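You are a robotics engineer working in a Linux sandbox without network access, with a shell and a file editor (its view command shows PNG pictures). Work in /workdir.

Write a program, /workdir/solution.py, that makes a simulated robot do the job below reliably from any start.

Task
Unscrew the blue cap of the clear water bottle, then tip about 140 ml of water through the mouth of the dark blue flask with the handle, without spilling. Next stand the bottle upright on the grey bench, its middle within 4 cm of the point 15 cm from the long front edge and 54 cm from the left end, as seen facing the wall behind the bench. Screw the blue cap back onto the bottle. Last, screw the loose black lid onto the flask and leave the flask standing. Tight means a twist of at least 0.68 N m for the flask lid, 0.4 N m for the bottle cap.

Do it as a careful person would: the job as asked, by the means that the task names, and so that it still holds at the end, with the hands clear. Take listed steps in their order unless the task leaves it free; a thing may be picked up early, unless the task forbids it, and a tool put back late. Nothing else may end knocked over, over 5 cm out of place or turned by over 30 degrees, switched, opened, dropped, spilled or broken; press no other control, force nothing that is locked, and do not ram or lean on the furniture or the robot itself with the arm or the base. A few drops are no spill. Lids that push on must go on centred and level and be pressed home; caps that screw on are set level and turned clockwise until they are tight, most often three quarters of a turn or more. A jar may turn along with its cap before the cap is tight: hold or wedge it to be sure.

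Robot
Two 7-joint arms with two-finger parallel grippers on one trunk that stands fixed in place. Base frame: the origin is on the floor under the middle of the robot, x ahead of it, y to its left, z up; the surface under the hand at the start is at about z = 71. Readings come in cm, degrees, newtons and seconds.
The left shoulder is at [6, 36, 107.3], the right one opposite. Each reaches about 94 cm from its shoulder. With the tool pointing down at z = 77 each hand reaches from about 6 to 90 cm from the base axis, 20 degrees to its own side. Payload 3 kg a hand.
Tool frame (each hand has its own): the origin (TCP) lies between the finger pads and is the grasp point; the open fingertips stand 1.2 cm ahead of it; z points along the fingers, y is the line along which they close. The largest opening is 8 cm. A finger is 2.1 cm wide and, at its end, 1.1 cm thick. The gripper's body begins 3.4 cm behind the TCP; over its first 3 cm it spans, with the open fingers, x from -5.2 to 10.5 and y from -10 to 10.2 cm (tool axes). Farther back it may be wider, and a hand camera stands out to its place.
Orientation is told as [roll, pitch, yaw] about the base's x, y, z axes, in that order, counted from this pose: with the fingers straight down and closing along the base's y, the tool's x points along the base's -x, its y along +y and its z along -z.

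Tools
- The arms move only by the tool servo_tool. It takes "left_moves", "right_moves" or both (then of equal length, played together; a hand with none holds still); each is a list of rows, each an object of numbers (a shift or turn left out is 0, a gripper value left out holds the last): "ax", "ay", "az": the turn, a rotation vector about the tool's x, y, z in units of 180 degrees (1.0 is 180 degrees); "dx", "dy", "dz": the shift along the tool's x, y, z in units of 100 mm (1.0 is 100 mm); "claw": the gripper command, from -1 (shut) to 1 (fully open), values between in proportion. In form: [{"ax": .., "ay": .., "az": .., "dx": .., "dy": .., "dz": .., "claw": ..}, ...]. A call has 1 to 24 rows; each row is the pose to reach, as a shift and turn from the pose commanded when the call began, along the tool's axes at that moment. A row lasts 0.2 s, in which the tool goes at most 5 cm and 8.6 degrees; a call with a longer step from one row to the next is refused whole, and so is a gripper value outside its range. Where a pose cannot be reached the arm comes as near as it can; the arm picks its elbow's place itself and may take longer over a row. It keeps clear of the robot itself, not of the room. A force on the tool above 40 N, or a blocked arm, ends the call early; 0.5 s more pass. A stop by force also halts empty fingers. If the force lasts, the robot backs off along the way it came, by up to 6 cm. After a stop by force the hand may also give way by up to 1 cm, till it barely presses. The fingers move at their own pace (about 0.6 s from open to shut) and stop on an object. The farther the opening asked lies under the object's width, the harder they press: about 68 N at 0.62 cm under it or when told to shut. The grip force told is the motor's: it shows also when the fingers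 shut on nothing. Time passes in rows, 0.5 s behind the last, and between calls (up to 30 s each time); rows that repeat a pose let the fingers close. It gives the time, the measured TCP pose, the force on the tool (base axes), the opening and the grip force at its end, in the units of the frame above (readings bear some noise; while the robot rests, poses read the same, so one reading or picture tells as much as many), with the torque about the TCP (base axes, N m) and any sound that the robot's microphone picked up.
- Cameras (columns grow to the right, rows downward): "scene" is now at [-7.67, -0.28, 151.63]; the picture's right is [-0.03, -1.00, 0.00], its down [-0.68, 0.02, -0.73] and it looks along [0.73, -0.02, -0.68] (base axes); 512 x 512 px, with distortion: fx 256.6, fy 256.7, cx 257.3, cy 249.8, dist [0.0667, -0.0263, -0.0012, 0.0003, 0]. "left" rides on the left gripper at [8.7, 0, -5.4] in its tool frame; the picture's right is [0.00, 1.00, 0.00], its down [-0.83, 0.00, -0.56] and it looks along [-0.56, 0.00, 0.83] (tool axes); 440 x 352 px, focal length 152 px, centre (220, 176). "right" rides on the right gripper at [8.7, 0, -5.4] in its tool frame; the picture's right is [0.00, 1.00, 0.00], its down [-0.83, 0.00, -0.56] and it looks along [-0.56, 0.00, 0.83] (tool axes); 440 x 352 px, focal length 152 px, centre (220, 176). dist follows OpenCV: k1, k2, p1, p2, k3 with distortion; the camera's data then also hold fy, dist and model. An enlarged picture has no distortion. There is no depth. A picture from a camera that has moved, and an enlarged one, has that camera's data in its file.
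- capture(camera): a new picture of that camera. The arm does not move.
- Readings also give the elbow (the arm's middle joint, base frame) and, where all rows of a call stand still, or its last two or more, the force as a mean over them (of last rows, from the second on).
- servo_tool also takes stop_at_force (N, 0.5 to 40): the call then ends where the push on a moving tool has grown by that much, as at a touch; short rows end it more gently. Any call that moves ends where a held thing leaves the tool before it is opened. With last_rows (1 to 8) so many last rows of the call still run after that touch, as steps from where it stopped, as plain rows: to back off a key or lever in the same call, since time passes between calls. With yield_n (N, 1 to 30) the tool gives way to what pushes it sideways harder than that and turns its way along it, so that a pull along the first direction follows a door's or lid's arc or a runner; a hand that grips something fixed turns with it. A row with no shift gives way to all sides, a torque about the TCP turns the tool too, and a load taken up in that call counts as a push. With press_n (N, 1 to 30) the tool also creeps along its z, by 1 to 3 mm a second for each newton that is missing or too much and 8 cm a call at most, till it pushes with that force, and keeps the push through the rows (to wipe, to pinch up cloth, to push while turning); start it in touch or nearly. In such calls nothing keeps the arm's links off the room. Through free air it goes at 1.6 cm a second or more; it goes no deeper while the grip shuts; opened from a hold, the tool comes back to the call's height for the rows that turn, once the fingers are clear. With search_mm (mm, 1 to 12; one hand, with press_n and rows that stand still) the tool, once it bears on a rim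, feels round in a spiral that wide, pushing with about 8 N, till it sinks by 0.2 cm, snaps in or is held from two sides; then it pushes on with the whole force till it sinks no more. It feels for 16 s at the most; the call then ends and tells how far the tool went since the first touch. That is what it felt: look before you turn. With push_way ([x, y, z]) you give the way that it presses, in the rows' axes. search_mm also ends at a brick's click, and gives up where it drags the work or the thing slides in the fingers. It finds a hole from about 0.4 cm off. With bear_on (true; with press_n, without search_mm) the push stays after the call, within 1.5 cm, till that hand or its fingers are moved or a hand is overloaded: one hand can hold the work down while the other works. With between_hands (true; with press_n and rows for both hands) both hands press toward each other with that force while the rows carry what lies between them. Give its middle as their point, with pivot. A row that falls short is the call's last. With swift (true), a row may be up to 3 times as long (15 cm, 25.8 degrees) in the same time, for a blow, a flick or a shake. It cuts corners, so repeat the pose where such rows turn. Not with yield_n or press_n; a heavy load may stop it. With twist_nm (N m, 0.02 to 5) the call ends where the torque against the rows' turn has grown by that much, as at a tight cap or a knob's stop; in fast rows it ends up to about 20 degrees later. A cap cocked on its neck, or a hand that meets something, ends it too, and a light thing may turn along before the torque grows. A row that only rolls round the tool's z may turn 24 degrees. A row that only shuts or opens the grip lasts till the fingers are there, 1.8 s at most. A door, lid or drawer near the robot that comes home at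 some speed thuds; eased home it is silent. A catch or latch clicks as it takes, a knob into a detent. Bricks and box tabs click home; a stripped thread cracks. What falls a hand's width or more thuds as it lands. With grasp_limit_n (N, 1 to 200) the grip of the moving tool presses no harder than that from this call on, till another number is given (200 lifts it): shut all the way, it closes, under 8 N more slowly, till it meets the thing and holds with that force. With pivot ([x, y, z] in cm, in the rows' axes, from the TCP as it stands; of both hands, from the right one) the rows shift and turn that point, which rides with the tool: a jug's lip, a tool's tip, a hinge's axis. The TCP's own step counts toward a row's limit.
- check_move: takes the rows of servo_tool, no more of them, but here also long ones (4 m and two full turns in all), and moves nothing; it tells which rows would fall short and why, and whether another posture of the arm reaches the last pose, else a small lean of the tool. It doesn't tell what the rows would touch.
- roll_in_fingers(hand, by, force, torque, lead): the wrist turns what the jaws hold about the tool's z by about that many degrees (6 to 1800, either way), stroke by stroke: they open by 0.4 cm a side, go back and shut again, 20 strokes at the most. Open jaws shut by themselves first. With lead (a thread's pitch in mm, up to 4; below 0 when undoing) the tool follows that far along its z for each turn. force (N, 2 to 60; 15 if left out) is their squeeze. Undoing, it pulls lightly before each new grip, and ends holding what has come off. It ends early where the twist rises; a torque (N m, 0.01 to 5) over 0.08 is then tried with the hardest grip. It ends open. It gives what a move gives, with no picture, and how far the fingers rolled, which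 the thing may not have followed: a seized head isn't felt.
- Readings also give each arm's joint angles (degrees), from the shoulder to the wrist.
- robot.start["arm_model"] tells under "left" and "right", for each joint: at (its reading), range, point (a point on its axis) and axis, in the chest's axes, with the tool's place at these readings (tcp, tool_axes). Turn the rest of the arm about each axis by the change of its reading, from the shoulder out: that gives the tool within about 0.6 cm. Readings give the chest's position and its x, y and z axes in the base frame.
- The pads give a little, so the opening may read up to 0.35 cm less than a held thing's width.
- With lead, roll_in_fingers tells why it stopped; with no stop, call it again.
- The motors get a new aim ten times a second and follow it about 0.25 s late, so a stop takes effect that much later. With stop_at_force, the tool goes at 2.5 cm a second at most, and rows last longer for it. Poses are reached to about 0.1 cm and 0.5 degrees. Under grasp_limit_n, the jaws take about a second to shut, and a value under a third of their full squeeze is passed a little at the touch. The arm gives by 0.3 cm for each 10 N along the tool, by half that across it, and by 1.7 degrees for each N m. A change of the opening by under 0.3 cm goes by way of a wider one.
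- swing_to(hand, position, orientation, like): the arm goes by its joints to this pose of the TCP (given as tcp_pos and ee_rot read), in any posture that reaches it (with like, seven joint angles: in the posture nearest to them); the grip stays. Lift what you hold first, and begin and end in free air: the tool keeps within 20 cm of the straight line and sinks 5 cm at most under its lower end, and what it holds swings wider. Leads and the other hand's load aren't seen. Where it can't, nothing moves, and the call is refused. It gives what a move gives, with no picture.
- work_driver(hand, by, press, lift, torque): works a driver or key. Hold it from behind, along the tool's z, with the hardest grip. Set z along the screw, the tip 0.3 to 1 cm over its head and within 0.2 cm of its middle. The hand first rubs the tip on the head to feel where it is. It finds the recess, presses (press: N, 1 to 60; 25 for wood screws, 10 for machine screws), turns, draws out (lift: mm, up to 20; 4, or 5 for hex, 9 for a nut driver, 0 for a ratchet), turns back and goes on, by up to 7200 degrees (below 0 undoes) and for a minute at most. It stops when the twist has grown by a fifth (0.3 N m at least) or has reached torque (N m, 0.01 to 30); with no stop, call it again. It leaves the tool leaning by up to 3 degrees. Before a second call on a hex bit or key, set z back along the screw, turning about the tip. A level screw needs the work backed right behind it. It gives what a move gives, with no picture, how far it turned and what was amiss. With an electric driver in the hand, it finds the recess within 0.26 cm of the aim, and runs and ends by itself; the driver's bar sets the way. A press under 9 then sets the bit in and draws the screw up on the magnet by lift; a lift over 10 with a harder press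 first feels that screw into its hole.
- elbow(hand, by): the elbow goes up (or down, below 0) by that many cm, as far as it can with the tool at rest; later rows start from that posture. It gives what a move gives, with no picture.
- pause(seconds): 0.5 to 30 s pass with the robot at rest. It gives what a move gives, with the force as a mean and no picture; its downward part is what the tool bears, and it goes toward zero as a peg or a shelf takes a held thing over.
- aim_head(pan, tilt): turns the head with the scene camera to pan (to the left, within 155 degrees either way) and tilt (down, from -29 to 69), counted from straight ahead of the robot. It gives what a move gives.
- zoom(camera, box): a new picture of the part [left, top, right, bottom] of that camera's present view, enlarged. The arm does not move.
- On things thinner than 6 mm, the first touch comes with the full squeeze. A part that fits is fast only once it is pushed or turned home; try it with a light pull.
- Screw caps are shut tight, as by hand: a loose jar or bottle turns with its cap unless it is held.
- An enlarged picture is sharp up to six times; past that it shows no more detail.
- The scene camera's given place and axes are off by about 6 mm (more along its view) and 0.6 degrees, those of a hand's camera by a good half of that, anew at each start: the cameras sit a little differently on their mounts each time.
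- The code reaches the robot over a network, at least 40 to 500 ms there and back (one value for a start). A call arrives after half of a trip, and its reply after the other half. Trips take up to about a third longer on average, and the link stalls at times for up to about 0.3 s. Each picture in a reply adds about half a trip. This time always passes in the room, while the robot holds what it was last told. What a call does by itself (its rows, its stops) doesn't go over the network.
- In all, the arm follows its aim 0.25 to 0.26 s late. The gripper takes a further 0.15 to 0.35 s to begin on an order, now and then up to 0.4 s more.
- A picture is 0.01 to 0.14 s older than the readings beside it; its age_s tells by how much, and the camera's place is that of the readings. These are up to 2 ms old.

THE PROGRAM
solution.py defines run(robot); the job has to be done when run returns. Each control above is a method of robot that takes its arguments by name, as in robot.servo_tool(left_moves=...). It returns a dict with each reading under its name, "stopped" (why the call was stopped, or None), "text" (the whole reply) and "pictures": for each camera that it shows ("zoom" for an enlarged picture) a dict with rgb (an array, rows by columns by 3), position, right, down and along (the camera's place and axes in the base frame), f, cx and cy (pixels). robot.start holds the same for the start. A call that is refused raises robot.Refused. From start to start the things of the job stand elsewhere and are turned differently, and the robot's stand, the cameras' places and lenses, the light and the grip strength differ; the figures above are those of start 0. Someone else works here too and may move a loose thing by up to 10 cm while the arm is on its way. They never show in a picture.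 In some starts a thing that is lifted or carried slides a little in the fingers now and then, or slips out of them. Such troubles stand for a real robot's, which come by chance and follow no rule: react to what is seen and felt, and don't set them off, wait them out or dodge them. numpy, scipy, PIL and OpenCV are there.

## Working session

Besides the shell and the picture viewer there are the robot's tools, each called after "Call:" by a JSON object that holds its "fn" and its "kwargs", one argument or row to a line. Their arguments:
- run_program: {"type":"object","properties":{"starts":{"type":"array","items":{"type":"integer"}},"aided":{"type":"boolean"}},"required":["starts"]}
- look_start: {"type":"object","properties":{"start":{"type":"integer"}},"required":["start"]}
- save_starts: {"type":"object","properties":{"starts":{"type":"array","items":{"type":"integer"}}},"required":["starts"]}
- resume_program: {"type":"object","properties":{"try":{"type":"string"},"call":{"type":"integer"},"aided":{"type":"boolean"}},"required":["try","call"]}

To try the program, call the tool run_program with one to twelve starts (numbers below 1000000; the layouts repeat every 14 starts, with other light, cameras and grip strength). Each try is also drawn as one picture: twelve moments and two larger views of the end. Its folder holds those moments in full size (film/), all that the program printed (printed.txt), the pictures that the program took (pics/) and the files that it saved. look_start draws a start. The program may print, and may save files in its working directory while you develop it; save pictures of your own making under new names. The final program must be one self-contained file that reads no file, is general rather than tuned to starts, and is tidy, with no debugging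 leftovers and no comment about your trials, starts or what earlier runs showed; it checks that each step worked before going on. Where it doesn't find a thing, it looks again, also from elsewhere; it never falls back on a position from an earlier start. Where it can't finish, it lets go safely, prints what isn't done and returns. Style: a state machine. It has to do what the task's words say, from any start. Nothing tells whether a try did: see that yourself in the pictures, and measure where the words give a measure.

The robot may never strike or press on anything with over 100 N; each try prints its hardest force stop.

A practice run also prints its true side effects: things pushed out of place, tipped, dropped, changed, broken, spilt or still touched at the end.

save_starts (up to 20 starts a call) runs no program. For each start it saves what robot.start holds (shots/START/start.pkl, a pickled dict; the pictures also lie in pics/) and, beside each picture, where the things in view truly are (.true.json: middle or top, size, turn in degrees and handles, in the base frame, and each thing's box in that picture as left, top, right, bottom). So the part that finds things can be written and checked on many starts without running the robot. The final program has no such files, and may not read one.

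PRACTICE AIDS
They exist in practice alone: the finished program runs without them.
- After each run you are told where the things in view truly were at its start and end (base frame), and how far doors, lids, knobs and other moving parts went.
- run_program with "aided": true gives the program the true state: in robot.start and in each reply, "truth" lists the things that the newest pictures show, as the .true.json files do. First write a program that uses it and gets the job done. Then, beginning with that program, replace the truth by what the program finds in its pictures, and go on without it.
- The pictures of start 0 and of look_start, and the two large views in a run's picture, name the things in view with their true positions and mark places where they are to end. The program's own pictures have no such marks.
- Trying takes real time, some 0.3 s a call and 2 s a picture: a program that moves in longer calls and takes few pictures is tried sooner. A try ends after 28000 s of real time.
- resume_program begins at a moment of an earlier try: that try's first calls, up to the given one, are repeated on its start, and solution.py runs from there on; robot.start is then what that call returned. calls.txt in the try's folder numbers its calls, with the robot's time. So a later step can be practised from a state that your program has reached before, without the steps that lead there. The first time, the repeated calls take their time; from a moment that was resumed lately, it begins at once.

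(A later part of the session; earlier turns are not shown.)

```bash
cd /workdir/dev; cat p2_hand.py; sed -n 1,330p p3_job.py
```

```text
# ---------------------------------------------------------------- moving

class Setback(Exception):
    """A step did not work out, and is to be tried anew."""


class Stuck(Exception):
    """The job can't go on."""


class Rig:
    """The robot, with its latest readings and its cameras."""

    def __init__(self, robot):
        self.robot, self.now = robot, robot.start
        self.lenses = dict(robot.start['pictures'])
        self.mounts = {camera: np.zeros(6) for camera in self.lenses}
        self.bumps = 0
        self.hands = {side: Hand(self, side) for side in ('left', 'right')}

    def call(self, control, **arguments):
        reply = getattr(self.robot, control)(**arguments)
        if 'left_tcp_pos' in reply:
            self.now = reply
        if any(words in (reply['stopped'] or '') for words in ('passed its limit', 'blocked')):
            self.bumps += 1
            if self.bumps > 2:
                raise Stuck('an arm keeps running into something')
        return reply

    def aim_head(self, pan, tilt):
        self.call('aim_head', pan=pan, tilt=tilt)
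        self.lenses['scene'] = self.call('capture', camera='scene')['pictures']['scene']

    def look(self, camera, point, radius):
        """An enlarged view of a ball of this radius round the point."""
        lens = self.lenses[camera]
        position, axes = camera_of(lens) if camera == 'scene' else self.hands[camera].camera()
        d = (point - position) @ axes
        depth = max(d[2], 1.0)
        size = np.array(lens['rgb'].shape[1::-1], float)
        half = size * np.clip(lens['f'] * radius * np.linalg.norm(d) / depth ** 2 / size[1], 1 / 12, 1 / 2)
        middle = np.clip(np.array([lens['cx'], lens['cy']]) + lens['f'] * d[:2] / depth, half, size - half)
        reply = self.call('zoom', camera=camera, box=[int(v) for v in np.r_[middle - half, middle + half]])
        return View(reply['pictures']['zoom'], self.mounts[camera])


class Hand:
    """One arm, moved to poses (TCP, tool axes) in the base frame."""

    def __init__(self, rig, side):
        self.rig, self.side = rig, side
        (p, R), (position, axes) = self.pose(), camera_of(rig.lenses[side])
        self.camera_in_tool = R.T @ (position - p), R.T @ axes
        self.aimed = None       # where the latest rows ended, if nothing cut them short

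    def read(self, name):
        return self.rig.now[f'{self.side}_{name}']

    def pose(self):
        turn = Rotation.from_euler('xyz', self.read('ee_rot'), degrees=True).as_matrix()
        return np.array(self.read('tcp_pos')), turn @ DOWN

    def commanded(self):
        """The pose that the rows count from; the arm misses it a little at each move."""
        p, R = self.pose()
        if self.aimed is not None and np.linalg.norm(self.aimed - p) < 0.3:
            p = p + 0.7 * (self.aimed - p)
        return p, R

    def camera(self):
        p, R = self.pose()
        return p + R @ self.camera_in_tool[0], R @ self.camera_in_tool[1]

    def holds(self, least, most):
        return least < self.read('finger_gap') < most and self.read('grip_force') > 5

    def weight(self):
        """What the hand bore, in N, over the standing rows of the latest call."""
        return -self.read('mean force')[2]

    def play(self, poses, gap=None, **options):
        """Goes through the poses; tells whether the stop that the options ask for came first."""
        p0, R0 = self.commanded()
        self.aimed = None
        for part in np.array_split(np.arange(len(poses)), -(-len(poses) // 24)):
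            rows = []
            for p, R in (poses[i] for i in part):
                values = np.r_[R0.T @ (p - p0) / 10, Rotation.from_matrix(R0.T @ R).as_rotvec() / np.pi]
                rows.append(dict(zip(('dx', 'dy', 'dz', 'ax', 'ay', 'az'), map(float, values))))
                if gap is not None:
                    rows[-1]['claw'] = gap / 4 - 1
            stopped = self.rig.call('servo_tool', **{f'{self.side}_moves': rows}, **options)['stopped']
            if stopped and not {'stop_at_force', 'twist_nm', 'search_mm'} & set(options):
                raise Setback(stopped)
            if stopped:
                return True
            p0, R0 = poses[part[-1]]
        if 'press_n' not in options:
            self.aimed = p0
        return False

    def move(self, p=None, R=None, step=4.5, **options):
        """Goes straight to a pose; the right hand turns the way that its wrist allows."""
        p0, R0 = self.commanded()
        p, R = p0 if p is None else p, R0 if R is None else R
        spin = 0.0
        if self.side == 'right':
            spin = swivel(p, R) - swivel(p0, R0) + wrap(bearing(p - SHOULDER) - bearing(p0 - SHOULDER))
        rest = Rotation.from_matrix(rot(UP, -spin) @ R @ R0.T).as_rotvec()
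        steps = max(np.linalg.norm(p - p0) / step, (abs(spin) + np.degrees(np.linalg.norm(rest))) / 8)
        stopped = self.play([(p0 + (p - p0) * s, rot(UP, spin * s) @ Rotation.from_rotvec(rest * s).as_matrix() @ R0)
                             for s in eased(steps)], **options)
        if not stopped and np.linalg.norm(self.pose()[0] - p) > max(0.8, step / 2):
            raise Setback(f'the {self.side} hand fell short of its aim')
        return stopped

    def shift(self, by, **options):
        return self.move(self.commanded()[0] + by, **options)

    def rise(self, height):
        p, R = self.pose()
        if p[2] < height - 0.5:
            self.move(drawn_in(at_height(p, height), R) if self.side == 'right' else at_height(p, height))

    def travel(self, p, R, height):
        """Goes to a pose over the things on the bench, at this height or more."""
        self.rise(height)
        if p[2] < height - 0.5:
            above = at_height(p, height)
            self.move(drawn_in(above, R) if self.side == 'right' else above, R)
        self.move(p, R)

    def turn(self, centre, degrees, rise=0.0, pace=8.0, **options):
        """Turns about the upright line through centre, counter-clockwise as seen from above."""
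        p0, R0 = self.commanded()
        only_rolls = R0[2, 2] < -np.cos(np.radians(1.3)) and apart(p0, centre) < 0.3
        count = int(abs(degrees) / (pace if only_rolls else 8.0)) + 1
        turns = [(rot(UP, degrees * s), rise * s) for s in np.arange(1, count + 1) / count]
        return self.play([(centre + T @ (p0 - centre) + h * UP, T @ R0) for T, h in turns], **options)

    def open(self, gap=8.0):
        self.play([self.commanded()], gap=gap)

    def shut(self, force):
        """Shuts the fingers; whether they hold anything is for holds() to tell."""
        with suppress(Setback):
            self.play([self.commanded()], gap=0.0, grasp_limit_n=force)


# ---------------------------------------------------------------- the job

STANDING = {RIM: BENCH + 17.0, LID: BENCH, CAPPED: BENCH + 23.35, RING: BENCH + 21.5, CAP: BENCH + 1.35}
NAMES = {RIM: 'flask', LID: 'lid', CAPPED: 'bottle', RING: 'open bottle', CAP: 'cap'}
RIGHT_OVERHEAD, LEFT_OVERHEAD = BENCH + 28.5, BENCH + 37.0      # the hands pass over everything here
LOOKOUTS = [{'left': (52, 54, 116), 'right': (48, -32, 114)},
            {'left': (42, 36, 120), 'right': (58, -14, 118)},
            {'left': (60, 68, 112), 'right': (38, -42, 112)}]
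LEFT_ASIDE = np.array([54.0, 46.0, LEFT_OVERHEAD])

BOTTLE_YAW, POUR_YAW, FLASK_YAW = -70.0, -55.0, -65.0           # the ways that the left fingers point
BOTTLE_GRIP_HEIGHT, FLASK_GRIP_HEIGHT, BOTTLE_LIFT = 10.0, 12.5, 3.0
BODY_WIDTH = (5.3, 7.0)                                         # the fingers' gap on the bottle or the flask
GENTLE_GRIP, FULL_GRIP = 12.0, 200.0
RING_TO_MOUTH, NECK_RADIUS, PITCH, HOVER = 1.5, 1.3, 0.3, 2.4
TIPPING_LEANS = (-50.0, 33.0)
NEWTONS_PER_ML, ML_PER_DEGREE = 0.00981, 22.0
# At each tilt of the bottle, how far its lip stays before and above the middle of the flask's mouth.
LIP_TILT = (0.0, 30.0, 55.0, 70.0, 80.0, 87.0, 95.0, 110.0)
LIP_BACK = (15.0, 10.0, 4.5, 0.8, 0.4, 0.3, 0.3, 0.3)
LIP_HEIGHT = (9.0, 8.5, 6.5, 4.2, 2.8, 1.9, 1.6, 1.6)

# A thing that screws on: its shape alone and in place, and the shape of its seat; its height over the
# seat when set on and when tight; the TCP's height over it; the fingers' gap when they hold it, when
# they hold it by its round wall alone, and when they are clear of it; the twist to be reached.
Closure = namedtuple('Closure', 'alone placed seat set_on tight grip width wall opening twist')
BOTTLE_CAP = Closure(CAP, CAPPED, RING, 2.15, 1.85, -0.15, (2.7, 3.6), (2.7, 3.6), 4.6, 0.58)
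FLASK_LID = Closure(LID, LID, RIM, 0.45, 0.1, 1.9, (6.4, 7.4), (6.4, 6.88), 8.0, 0.95)

OPEN, POUR, STAND, RECAP, CLOSE = STEPS = (
    'unscrew the cap', 'pour the water', 'stand the bottle at its place', 'screw the cap back on',
    'screw the lid onto the flask')


class Job:
    """The state machine: each state is a method that returns the next state, or None at the end."""

    def __init__(self, robot):
        self.rig = Rig(robot)
        self.left, self.right = self.rig.hands['left'], self.rig.hands['right']
        self.places = {}            # where each shape was last seen
        self.top = CAPPED           # the shape that the top of the bottle shows
        self.handle = None          # the bearing of the flask's handle
        self.bar = np.nan           # the yaw at which the fingers met the bar of the lid
        self.corner = None          # the bench's front left corner and the bearing of its depth
        self.goal = None            # where the bottle is to stand
        self.flask_spot = None      # where both hands can work on the flask
        self.lean = 0               # of the right hand against what it holds
        self.carried = None         # the cap or lid, while the right hand carries it
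        self.upturned = False       # whether that was picked up with its open side up
        self.in_right = None        # the held thing in the right tool frame: (place, axis)
        self.ring_in_left = None    # the ring of the held bottle in the left tool frame
        self.squeeze = 30.0         # on the soft bottle
        self.full_weight = None     # of the bottle before the pour
        self.last_tilt = None       # the farthest that the bottle has been tipped
        self.poured = None          # in ml, once the pour is over
        self.done = set()

    # ------------------------------------------------------------ finding things

    def see(self, shape, reach, camera='right', near=None, share=None):
        """Looks for a shape near where it was, and notes its place. Returns the view, or None."""
        near = self.places[shape] if near is None else near
        view = self.rig.look(camera, near, shape.circles[0][0] + reach)
        rough = camera != 'right' or reach > 5
        found = best_fit(view, shape, ([] if rough else [near]) + search(view, shape, near, reach),
                         share=share or (min(shape.share, 0.63) if rough else shape.share),
                         pinch=self.left.pose()[1][:, 1] if shape is RING else None)
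        if found is None or abs(found.place[2] - near[2]) > (3.0 if rough else 1.5):
            return None
        ray = found.place - view.position
        self.places[shape] = view.position + ray * (near[2] - view.position[2]) / ray[2] if rough else found.place
        return view

    def measure(self, shape):
        """A close look with the right camera, and a wider one if the thing isn't there: its place."""
        if not (self.see(shape, 2.5) or (self.see(shape, 13) and self.see(shape, 2.5))):
            self.locate(shape)
            raise Setback(f'the {NAMES[shape]} was not where it had been')
        return self.places[shape]

    def locate(self, shape):
        """Searches the bench for a standing shape, with each camera and from several places."""
        middle = np.array([62.0, 2.0, STANDING[shape]])
        if self.see(shape, 40, 'scene', middle):
            return
        for lookout in LOOKOUTS:
            self.go_to_lookout(lookout)
            if any(self.see(shape, 40, camera, middle) for camera in ('scene', 'right', 'left')):
                return
        raise Stuck(f'the {NAMES[shape]} is nowhere to be seen')

    def go_to_lookout(self, lookout):
        """Takes the right hand up and aside, and the left one too if it isn't at work."""
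        self.right.travel(np.array(lookout['right'], float), DOWN, RIGHT_OVERHEAD)
        if self.left.pose()[1][2, 2] < -0.9:
            self.left.travel(np.array(lookout['left'], float), DOWN, LEFT_OVERHEAD)

    def hover(self, p, R):
        """Takes the right hand over the things to p, or as near as it reaches."""
        self.right.travel(drawn_in(p, R), R, RIGHT_OVERHEAD)

    def watch(self, shape, yaw, height, short=2.0):
        """Takes the right hand to where its camera, looking toward yaw, sees the shape from above."""
        self.hover(self.places[shape] + height * UP - short * heading(yaw), from_above(yaw))
        return self.measure(shape)

    def find_handle(self, yaw):
        views = []
        for turn in (0, -70, 60):
            mouth = self.watch(RIM, yaw + turn, 16)
            views.append(self.rig.look('right', mouth - 3 * UP, 10))
            self.handle = handle_bearing(views, mouth)
            if self.handle is not None:
                return
        raise Setback("the flask's handle was not seen")

    def find_fallen(self, closure):
        """Looks from all sides for the cap or lid that has left the hand: its place, or None."""
        fell_at, seat = self.right.pose()[0], self.places[closure.seat]
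        print(f'The {NAMES[closure.alone]} has left the hand.')
        self.free_right()
        self.places[closure.alone] = at_height(fell_at, STANDING[closure.alone])
        for turn in (90, 180, 0, -90):
            self.hover(at_height(fell_at, RIGHT_OVERHEAD + 3), from_above(bearing(fell_at - SHOULDER) + turn))
            if self.see(closure.alone, 14):
                return self.places[closure.alone]
            if apart(fell_at, seat) < 6 and self.see(closure.placed, 3, near=seat + closure.set_on * UP):
                self.hover(seat + 9 * UP, at_ease(seat, least_lean(seat + 2 * UP)))
                return self.places[closure.placed]
        return None

    def on_bench(self, from_front, from_left):
        corner, yaw = self.corner
        return corner + from_front * heading(yaw) - from_left * heading(yaw + 90)

    def bottle(self):
        """The top of the bottle, as it stands or would stand if it were set down."""
        return self.places[self.top] if self.ring_in_left is None else at_height(self.ring(), STANDING[self.top])

    def bottle_post(self):
        return at_height(self.bottle(), STANDING[CAPPED] + 0.5), 3.3

    def lid_post(self):
        return at_height(self.places[LID], BENCH + 3.7), 3.6

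    def posts(self, closure, *mouths):
        """All that is in the right hand's way to the cap or lid on the bench, with the flask at these places."""
        posts = [(middle + radius * UP, radius) for middle, radius in zip(*hand_balls(*self.left.pose()))]
        for mouth in mouths or [self.places[RIM]]:
            posts += [(mouth, 3.3), (mouth + 5.6 * heading(self.handle) - 1.3 * UP, 1.8)]
        return posts + [self.bottle_post()] + ([self.lid_post()] if closure is BOTTLE_CAP else [])

    # ------------------------------------------------------------ taking things and letting them go

    def reach_down(self, shape, R, grip, heights, force):
        """Takes a standing thing from above, with a look from each height on the way down."""
        place = self.places[shape]
        self.hover(place + (grip + heights[0]) * UP, R)
        for height in heights[1:] + (0.0,):
            if apart(self.measure(shape), place) > 2.5:
                raise Setback(f'the {NAMES[shape]} has been moved')
            place = self.places[shape]
            aim = at_height(place, max(place[2] + grip + height, lowest(R)))
            if self.right.move(drawn_in(aim, R) if height else aim, R, step=2.0, stop_at_force=8):
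                raise Setback(f'the fingers met something beside the {NAMES[shape]}')
        self.right.shut(force)

    def reach_in(self, shape, R, height, force):
        """Takes a standing thing from the side with the left hand, while the right camera watches."""
        place, way = self.places[shape], R[:, 2]
        self.left.travel(at_height(place - 6 * way, LEFT_OVERHEAD), R, LEFT_OVERHEAD)
        for back in (11.0, 5.5, 0.3):
            if apart(self.measure(shape), place) > (2.0 if back > 10 else 1.0):
                raise Setback(f'the {NAMES[shape]} has been moved')
            place = self.places[shape]
            aim = at_height(place - back * way, BENCH + height)
            if back > 10:
                self.left.move(aim, R)
            elif self.left.move(aim, R, step=2.0, stop_at_force=8):
                raise Setback(f'the fingers met something beside the {NAMES[shape]}')
        if apart(self.measure(shape), place) > 0.6:
            raise Setback(f'the {NAMES[shape]} has been moved')
        self.left.shut(force)
        if not self.left.holds(*BODY_WIDTH):
            raise Setback(f'the left hand missed the {NAMES[shape]}')

    def free_right(self):
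        """Opens the right hand and lifts it clear."""
        self.carried = None
        if self.right.read('finger_gap') < 7.7:
            self.right.open()
        self.right.rise(RIGHT_OVERHEAD)

    def open_left(self):
        self.places[self.top], self.ring_in_left = self.bottle(), None
        if self.left.read('finger_gap') < 7.7:
            self.left.open()

    def free_left(self):
        """Opens the left hand, draws it back and takes it aside, once the right one is out of its way."""
        self.open_left()
        p, R = self.left.pose()
        if R[2, 2] < -0.9 or np.linalg.norm(p - LEFT_ASIDE) < 2:
            return
        nearest = min(apart(q, p) for q in (self.bottle(), self.places[RIM]))
        if p[2] < BENCH + 20 and nearest < 9:
            self.left.shift((nearest - 10.5) * R[:, 2], step=2.5)
        if apart(self.right.pose()[0], self.left.pose()[0]) < 25:
            self.go_to_lookout(LOOKOUTS[0])
        self.left.travel(LEFT_ASIDE, R, LEFT_OVERHEAD)

    def note_held(self, place, axis=UP):
        p, R = self.right.pose()
        self.in_right = R.T @ (place - p) * [1, 0, 1], R.T @ axis

    def held(self):
        """The place and the axis of the thing in the right hand."""
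        p, R = self.right.pose()
        return p + R @ self.in_right[0], R @ self.in_right[1]

    def carries(self, closure):
        return self.carried is closure and self.right.holds(*closure.width)

    def check_held(self, closure):
        """Looks whether the cap or lid has slid or turned in the fingers, and notes it."""
        (place, axis), R = self.held(), self.right.pose()[1]
        view = self.rig.look('right', place, closure.alone.circles[0][0] + 1.8)
        guesses = [place + R @ slide for slide in ([0, 0, 0], [0, 0, 0.6], [0.6, 0, 0], [-0.6, 0, 0])]
        found = best_fit(view, closure.alone, guesses, share=0.5, axis=axis, hinge=R[:, 1])
        if found:
            turned = found.axis @ axis < np.cos(np.radians(10))
            if turned or np.linalg.norm(found.place - place) > 0.45:
                self.note_held(found.place, found.axis if turned else axis)

    def note_ring(self, ring):
        p, R = self.left.pose()
        self.ring_in_left = R.T @ (ring - p)

    def ring(self):
        p, R = self.left.pose()
        return p + R @ self.ring_in_left

    def check_ring(self, reach=4.0):
        """Looks whether the open bottle has slid in the fingers; tells whether its ring was seen."""
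        ring, R = self.ring(), self.left.pose()[1]
        view = self.rig.look('right', ring, reach + 1.8)
        guesses = [ring] + search(view, RING, ring, reach, R.T[[0, 2]], R[:, 0])
        found = best_fit(view, RING, guesses, axis=R[:, 0], pinch=R[:, 1])
        if found:
            self.note_ring(found.place)
        return found is not None

    def bottle_slid(self):
        """How far the bottle is from where the fingers took it."""
        return np.linalg.norm(self.ring_in_left - [STANDING[RING] - BENCH - BOTTLE_GRIP_HEIGHT, 0.0, 0.3])

    # ------------------------------------------------------------ the cap and the lid on the bench

    def seat_leans(self, closure):
        """The leans at which the right hand can bring the cap or lid from the bench to its seat."""
        seat = at_height(self.bottle_spot(), STANDING[RING]) if closure is BOTTLE_CAP else self.places[RIM]
        above = seat + (closure.set_on + closure.grip + HOVER) * UP
        return [lean for lean in BENCH_LEANS if in_reach(above, at_ease(above, lean))] or BENCH_LEANS[-1:]

    def bench_grip(self, closure, place, posts, leans=BENCH_LEANS, spare=0.0):
        """The best way for the right hand to hold the cap or lid there on the bench: (axes, lean), or None."""
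        grip, grips = at_height(place, STANDING[closure.alone] + closure.grip), []
        for lean in leans:
            for yaw in np.arange(*stroke(grip, lean), 10.0):
                R = from_above(yaw, lean)
                gap = clearance(grip, R, posts)
                if gap > 0.8 + spare and in_reach(grip + spare * unit(grip - SHOULDER), R):
                    effort = 0.1 * lean + 0.02 * abs(wrap(yaw - yaw_of(at_ease(grip, lean))))
                    on_bar = closure is FLASK_LID and abs(wrap(2 * (yaw - self.bar))) < 90
                    grips.append((min(gap, 3.5) - effort - 20 * on_bar, yaw, lean))
        if not grips:
            return None
        _, yaw, lean = max(grips)
        return from_above(yaw, lean), lean

    def watch_on_bench(self, closure):
        place = self.places[closure.alone]
        return self.watch(closure.alone, yaw_of(at_ease(place)), RIGHT_OVERHEAD - place[2])

    def pick_up(self, closure):
        """Measures the seat and takes the cap or lid off the bench; tells whether there was room for that."""
        self.free_right()
        leans = self.seat_leans(closure)
        if STAND in self.done:
            seat = self.places[closure.seat]
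            self.hover(seat + 9 * UP, at_ease(seat, leans[0]))
            self.measure(closure.seat)
        place, posts = self.watch_on_bench(closure), self.posts(closure)
        self.upturned = closure is BOTTLE_CAP and hollow(self.rig.look('right', place, 3.0), place)
        grip = self.bench_grip(closure, place, posts, leans) or self.bench_grip(closure, place, posts)
        if grip is None:
            return False
        R, self.lean = grip
        self.right.open(min(closure.opening + 1.2, 8.0))
        self.reach_down(closure.alone, R, closure.grip, (12.0, 4.5), 60.0)
        if not self.right.holds(*closure.wall):
            self.bar = yaw_of(R) if closure is FLASK_LID else self.bar
            raise Setback(f'the right hand did not get a good hold of the {NAMES[closure.alone]}')
        self.note_held(self.places[closure.alone])
        self.carried = closure
        return True

    def patches(self, closure):
        """The patches of the bench for the cap or lid, those first that are near and in nobody's way."""
        here, pour_start = self.right.pose()[0], self.flask_spot + LIP_BACK[0] * heading(POUR_YAW + 90)
        shunned = [(p, 13.0) for p in (self.places[RIM], self.flask_spot, pour_start, self.goal, self.bottle())]
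        if closure is BOTTLE_CAP:
            shunned.append((self.places[LID], 10.0))

        def cost(patch):
            return 0.05 * apart(patch, here) + sum(max(gap - apart(patch, p), 0.0) for p, gap in shunned)

        grid = [*product(range(12, 23, 2), range(60, 91, 2)), *product(range(10, 17, 2), range(92, 115, 2))]
        return sorted((at_height(self.on_bench(*p), STANDING[closure.alone]) for p in grid), key=cost)

    def free_patch(self, closure, patches):
        """The first patch where the cap or lid can be laid now and be picked up later: (place, the hand's axes)."""
        posts, later = self.posts(closure, self.places[RIM], self.flask_spot), self.seat_leans(closure)
        for patch in patches:
            grip = self.bench_grip(closure, patch, posts, [min(self.lean, BENCH_LEANS[-1])])
            if grip and self.bench_grip(closure, patch, posts, later, spare=0.45):
                return patch, grip[0]
```

```bash
cd /workdir/dev; sed -n 331,660p p3_job.py
```

```text
        raise Stuck(f'there is no room for the {NAMES[closure.alone]}')

    def put_down(self, closure, patches=None):
        """Lays the carried cap or lid on a free patch of the bench; tells whether it is then seen there."""
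        place, R = self.free_patch(closure, patches or self.patches(closure))
        p = place - R @ self.in_right[0]
        p[2] = max(p[2] + 0.15, lowest(R))
        self.right.travel(p + 2.5 * UP, R, RIGHT_OVERHEAD)
        self.right.move(p, R, step=0.3, stop_at_force=4)
        self.right.open(closure.opening)
        self.carried, self.places[closure.alone] = None, place
        self.right.move(drawn_in(p + 10 * UP, R), R)
        return self.see(closure.alone, 2.5) is not None

    # ------------------------------------------------------------ states: getting ready

    def survey(self):
        """Finds the things, and from the bench's corner the bottle's place."""
        self.go_to_lookout(LOOKOUTS[0])
        self.rig.aim_head(2, 45)
        for shape in (CAPPED, RIM, LID):
            self.locate(shape)
        inside = at_height(self.bottle(), BENCH)
        for lookout in LOOKOUTS:
            self.go_to_lookout(lookout)
            self.corner = bench_corner(self.rig.look('left', inside + [0, 36, 0], 30), inside)
            if self.corner:
                self.goal = self.on_bench(GOAL_FROM_FRONT, GOAL_FROM_LEFT)
                self.go_to_lookout(LOOKOUTS[0])
                return self.calibrate
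        raise Stuck("the bench's corner is not to be seen")

    def calibrate(self):
        """Learns how the right camera sits on its mount, from four views of the flask's rim."""
        self.rig.mounts['right'] = np.zeros(6)
        away, views, places = bearing(self.places[RIM] - SHOULDER), [], []
        for turn, lean, height, short in ((0, 0, 22, 8), (0, 20, 12, 6), (90, 0, 12, 3), (180, 0, 12, 3)):
            mouth = at_height(self.places[RIM], STANDING[RIM])
            self.hover(mouth + height * UP - short * heading(away), from_above(away + turn, lean))
            if not views:
                self.measure(RIM)
            views.append(self.see(RIM, 2.5))
            places.append(self.places[RIM])
            if views[-1] is None:
                raise Setback("the flask's rim was not seen well")
        mount, mouth, misfit = mount_error(views, places)
        if misfit > 4:
            raise Setback('the views of the flask disagree')
        self.rig.mounts['right'], self.places[RIM] = mount, mouth
        return self.move_flask

    def flask_grips(self, spot):
        """The ways to bring the flask to a spot, its handle away from the left hand: (merit, axes, turn)."""
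        mouth, shares = self.places[RIM], np.linspace(0, 1, 7)
        away = bearing(mouth - SHOULDER)
        for lean, turn, aside in product((0, 15, 25, 35), range(-90, 181, 10), range(-30, 31, 10)):
            R, by = from_above(away + turn, lean), wrap(FLASK_YAW + aside - self.handle)
            off_handle = abs(wrap(2 * (away + turn + 90 - self.handle))) / 2
            end = turn + by + wrap(away - bearing(spot - SHOULDER))
            low, high = (-80, 80) if lean else (-90, 180)
            if off_handle < 35 or not (low <= turn <= high and low <= end <= high):
                continue
            poses = [(mouth + (spot - mouth) * s - 0.9 * UP, rot(UP, by * s) @ R) for s in shares]
            if all(in_reach(*pose) for pose in poses):
                gap = min(clearance(*pose, [self.bottle_post()]) for pose in poses)
                if gap > 1:
                    effort = 0.5 * lean + 0.05 * abs(by) + 0.01 * abs(turn)
                    yield 10 * min(gap, 3) + 0.1 * min(off_handle, 60) - effort, R, by

    def flask_plan(self, spots):
        """The first of these spots that the flask can be brought to, and the best way there: (spot, axes, turn)."""
        mouth, shunned = self.places[RIM], [(self.places[LID], 7.5), (self.bottle(), 11.5)]
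        if self.top is RING:
            shunned.append((self.places[CAP], 5.5))
        for spot in spots:
            spot = at_height(spot, mouth[2])
            if all(apart(p, q) > gap for p in np.linspace(mouth, spot, 7)[1:] for q, gap in shunned):
                best = max(self.flask_grips(spot), key=lambda grip: grip[0], default=None)
                if best:
                    return spot, *best[1:]
        return None

    def carry_flask(self, spot, R, by):
        """Takes the flask by its rim and brings it, just clear of the bench, to the spot."""
        self.reach_down(RIM, R, -0.9, (10.0, 3.5), 40.0)
        if not self.right.holds(*BODY_WIDTH):
            raise Setback('the right hand missed the flask')
        self.note_held(self.places[RIM])
        self.right.shift(0.8 * UP, step=1.0)
        R = rot(UP, by) @ R
        try:
            self.right.move(spot - R @ self.in_right[0] + 0.8 * UP, R, step=2.0)
            self.right.shift(-1.5 * UP, step=0.3, stop_at_force=4)
        finally:
            self.places[RIM] = at_height(self.held()[0], STANDING[RIM])
        self.handle = wrap(self.handle + by)
        self.free_right()
        if apart(self.measure(RIM), spot) > 2:
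            raise Setback('the flask did not get to its spot')

    def move_flask(self):
        """Brings the flask to where both hands can work on it."""
        self.free_right()
        if RECAP in self.done:
            self.free_left()
        self.find_handle(bearing(self.places[RIM] - SHOULDER) + 90)
        if self.ring_in_left is None:
            self.see(CAPPED, 13, 'scene')
        self.see(LID, 13, 'scene')
        offsets = sorted(product((0, 3, 6, 9), (0, -3, 3, 6, 9)), key=np.linalg.norm)
        spots = (self.on_bench(6.5 + deeper, GOAL_FROM_LEFT + 21.0 + aside) for deeper, aside in offsets)
        plan = self.flask_plan(p for p in spots if apart(p, self.places[LID]) > 14 and apart(p, self.goal) > 19)
        if plan and (apart(plan[0], self.places[RIM]) > 2 or abs(wrap(self.handle - FLASK_YAW)) > 40):
            self.carry_flask(*plan)
        self.flask_spot = self.places[RIM]
        return self.next_step()

    def next_step(self):
        """The state that takes the job on from what is done so far."""
        if {STAND, RECAP} <= self.done:
            return self.inspect if CLOSE in self.done else self.hold_flask
        if self.ring_in_left is None:
            return self.take_bottle
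        if self.poured is None:
            return self.lift_bottle if self.top is RING else self.unscrew_cap
        return self.take_cap if STAND in self.done else self.stand_bottle

    # ------------------------------------------------------------ states: the bottle

    def bottle_spot(self):
        """The goal, a little nearer to the right arm where that is stretched there."""
        nearer = np.interp(apart(self.goal, SHOULDER), (77.0, 78.5, 89.0, 90.0), (0.0, 1.5, 1.5, 2.3))
        return self.goal - nearer * heading(bearing(self.goal - SHOULDER))

    def with_bottle(self):
        """Notes how the left hand has gripped the standing bottle; returns what is to be done with it."""
        self.note_ring(at_height(self.measure(self.top), STANDING[RING]))
        self.done.discard(STAND)
        if self.poured is not None and apart(self.bottle(), self.goal) < 3:
            self.done.add(STAND)
        return self.next_step()

    def take_bottle(self):
        self.free_left()
        self.watch(self.top, BOTTLE_YAW + 180, 12, 8)
        self.reach_in(self.top, from_side(BOTTLE_YAW), BOTTLE_GRIP_HEIGHT, self.squeeze)
        return self.with_bottle()

    def unscrew_cap(self):
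        self.free_right()
        if not self.left.holds(*BODY_WIDTH):
            return self.take_bottle
        if not can_turn(self.bottle()):
            return self.stand_bottle
        self.take_off(BOTTLE_CAP)
        self.top = RING
        self.places[RING] = self.bottle()
        self.done.add(OPEN)
        return self.park_cap

    def park_cap(self):
        if self.carries(BOTTLE_CAP) and self.put_down(BOTTLE_CAP):
            return self.next_step()
        return self.find_cap

    def raise_bottle(self):
        self.left.rise(self.left.pose()[0][2] + STANDING[RING] + BOTTLE_LIFT - self.ring()[2])

    def carry_bottle(self, spot):
        """Brings the upright bottle to just over a spot on the bench."""
        R = from_side(BOTTLE_YAW)
        self.right.rise(RIGHT_OVERHEAD + BOTTLE_LIFT)
        self.raise_bottle()
        self.left.move(at_height(spot, STANDING[RING] + BOTTLE_LIFT) - R @ self.ring_in_left, R, step=2.0)

    def lift_bottle(self):
        """Brings the open bottle, just over the bench, to the flask and weighs it."""
        if not self.left.holds(*BODY_WIDTH):
            return self.take_bottle
        if apart(self.watch(RIM, POUR_YAW + 90, 16, -4), self.flask_spot) > 3:
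            return self.move_flask
        self.raise_bottle()
        self.left.move(*self.pour_pose(0.0), step=2.0)
        weight = self.weigh(30)
        if not self.check_ring() or self.bottle_slid() > 1.6 or weight < POUR_ML * NEWTONS_PER_ML / 4:
            print('The bottle does not hang as it was gripped.')
            return self.stand_bottle
        if self.last_tilt is None:
            self.full_weight = weight
        return self.pour

    def pour_pose(self, tilt):
        """The left hand's pose that tilts the bottle so, with its lip on the way to the flask's mouth."""
        R = from_side(POUR_YAW, tilt)
        lip = (self.places[RIM] - np.interp(tilt, LIP_TILT, LIP_BACK) * heading(POUR_YAW - 90)
               + np.interp(tilt, LIP_TILT, LIP_HEIGHT) * UP)
        return lip - R @ (self.ring_in_left + [RING_TO_MOUTH, NECK_RADIUS, 0.0]), R

    def tilt_now(self):
        axis = self.left.pose()[1][:, 0]
        return float(np.degrees(np.arccos(np.clip(axis[2], -1, 1))))

    def tilt_to(self, tilt, pace=5.0, hold=0):
        """Tilts the bottle by pace degrees a row, and stands still for hold rows."""
        start = self.tilt_now()
        p0, shares = self.left.pose()[0], eased(abs(tilt - start) / pace)
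        off_path = p0 - self.pour_pose(start)[0]
        poses = [self.pour_pose(start + (tilt - start) * s) for s in shares]
        poses = [(p + (1 - s) * off_path, R) for (p, R), s in zip(poses, shares)]
        self.left.play(poses + poses[-1:] * hold)

    def right_bottle(self):
        """Turns the tipped bottle upright, with a look on the way whether it has slid."""
        if self.tilt_now() > 60:
            self.tilt_to(55.0)
            self.check_ring()
        if self.tilt_now() > 5:
            self.tilt_to(0.0)

    def weigh(self, seconds):
        self.rig.call('pause', seconds=seconds)
        return self.left.weight()

    def gone(self, seconds):
        """How many ml have left the bottle."""
        return (self.full_weight - self.weigh(seconds)) / NEWTONS_PER_ML

    def pour(self):
        """Tips the bottle over the flask, a little at a time, till it has lost the weight asked for."""
        if self.tilt_now() > 5 or not self.left.holds(*BODY_WIDTH):
            self.right_bottle()
            return self.lift_bottle
        for tilt in (55.0, 70.0):
            mouth = self.places[RIM]
            self.tilt_to(tilt)
            if not self.check_ring() or self.bottle_slid() > 2.5:
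                raise Setback('the bottle has slid in the fingers')
            if not self.see(RIM, 2.5, share=0.55) or apart(self.places[RIM], mouth) > 1:
                raise Setback('the flask has been moved')
        poured = 0.0 if self.last_tilt is None else self.gone(20)
        for _ in range(3):
            if poured < POUR_ML - 12:
                self.let_run(poured)
                poured = self.gone(20)
        self.poured = poured
        print(f'Poured about {poured:.0f} ml.')
        if abs(poured - POUR_ML) < 25:
            self.done.add(POUR)
        return self.stand_bottle

    def let_run(self, poured):
        """Tilts on in ever smaller steps while the water runs, and back when enough has gone."""
        onset = 87.0 - (self.full_weight - 2.6) / NEWTONS_PER_ML / ML_PER_DEGREE
        tilt = float(np.clip(onset, 72.0, 88.0)) if self.last_tilt is None else self.last_tilt
        self.tilt_to(tilt - 4, pace=3.0)
        while poured < POUR_ML - 8 and tilt < LIP_TILT[-1]:
            self.check_ring(2.0)
            tilt += float(np.clip(0.4 * (POUR_ML - poured) / ML_PER_DEGREE, 0.2, 2.0))
            self.last_tilt = tilt
            self.tilt_to(tilt, pace=1.5, hold=12)
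            poured = self.gone(3 if poured < POUR_ML / 3 else 12)
        self.tilt_to(min(onset, tilt) - 9, pace=3.0)

    def stand_bottle(self):
        """Sets the bottle down at its place, lets it settle and takes hold of it again."""
        self.right_bottle()
        if not self.left.holds(*BODY_WIDTH):
            return self.take_bottle
        spot, R = self.bottle_spot(), from_side(BOTTLE_YAW)
        if self.top is RING and apart(self.places[CAP], spot) < 6:
            return self.make_way
        self.carry_bottle(spot)
        if not (self.left.shift(-1.5 * UP, step=1.0, stop_at_force=4)
                or self.left.shift(-4.5 * UP, step=0.3, stop_at_force=4)):
            raise Setback('the bottle did not meet the bench')
        self.open_left()
        place = self.watch(self.top, BOTTLE_YAW + 180, 12, 4)
        if apart(place, spot) > 2:
            return self.take_bottle
        self.left.move(at_height(place - 0.3 * R[:, 2], BENCH + BOTTLE_GRIP_HEIGHT), R, stop_at_force=8)
        self.left.shut(self.squeeze)
        return self.with_bottle()

    # ------------------------------------------------------------ turning the cap and the lid

    def yaw_in(self, low, high):
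        return wrap(yaw_of(self.right.pose()[1]), (low + high) / 2)

    def downward(self):
        """The way down, in the right tool's axes."""
        return [float(v) for v in -self.right.pose()[1][2]]

    def grip_anew(self, closure, place, yaw, aside):
        """Lets go of the cap or lid and grips it at yaw, or farther aside if the lid's bar is in the way."""
        centre = place + closure.grip * UP
        for yaw in (yaw, yaw + aside, yaw + 2 * aside):
            if self.right.read('finger_gap') < closure.opening - 0.3:
                self.right.open(closure.opening)
            now = wrap(yaw_of(self.right.pose()[1]), bearing(place - SHOULDER) + 45)
            if abs(yaw - now) > 3:
                self.right.move(centre, from_above(now, self.lean), step=1.0)
                self.right.turn(place, yaw - now, pace=20)
            self.right.move(centre, from_above(yaw, self.lean), step=1.0)
            self.right.shut(FULL_GRIP)
            if self.right.holds(*closure.wall):
                return
        raise Setback(f'the right hand missed the {NAMES[closure.alone]}')

    def take_off(self, closure):
        """Turns the cap or lid counter-clockwise till it lifts off."""
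        self.lean = least_lean(self.places[closure.placed])
        low, high = stroke(self.places[closure.placed], self.lean)
        aside = min((high - low) / 3, 50.0)
        self.right.open(min(closure.opening + 0.9, 8.0))
        self.reach_down(closure.placed, from_above(low, self.lean), closure.grip, (7.0, 2.7), FULL_GRIP)
        place, turned = self.places[closure.placed], 0.0
        if not self.right.holds(*closure.wall):
            self.grip_anew(closure, place, low + aside, aside / 2)
        for needed in (330.0, 480.0, 720.0):
            while turned < needed:
                if self.yaw_in(low, high) > high - 10:
                    self.grip_anew(closure, place + PITCH * min(turned / 360, 1) * UP, max(high - 180, low), aside)
                by = min(high - self.yaw_in(low, high), needed - turned)
                self.right.turn(place, by, rise=PITCH * by / 360, pace=12)
                turned += by
            if not self.left.holds(*BODY_WIDTH):
                raise Setback('the left hand has lost its hold')
            self.note_held(place + PITCH * UP)
            p, R = self.right.commanded()
            if not (self.right.shift(2.2 * UP, step=0.4, stop_at_force=6) and self.right.holds(*closure.width)):
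```

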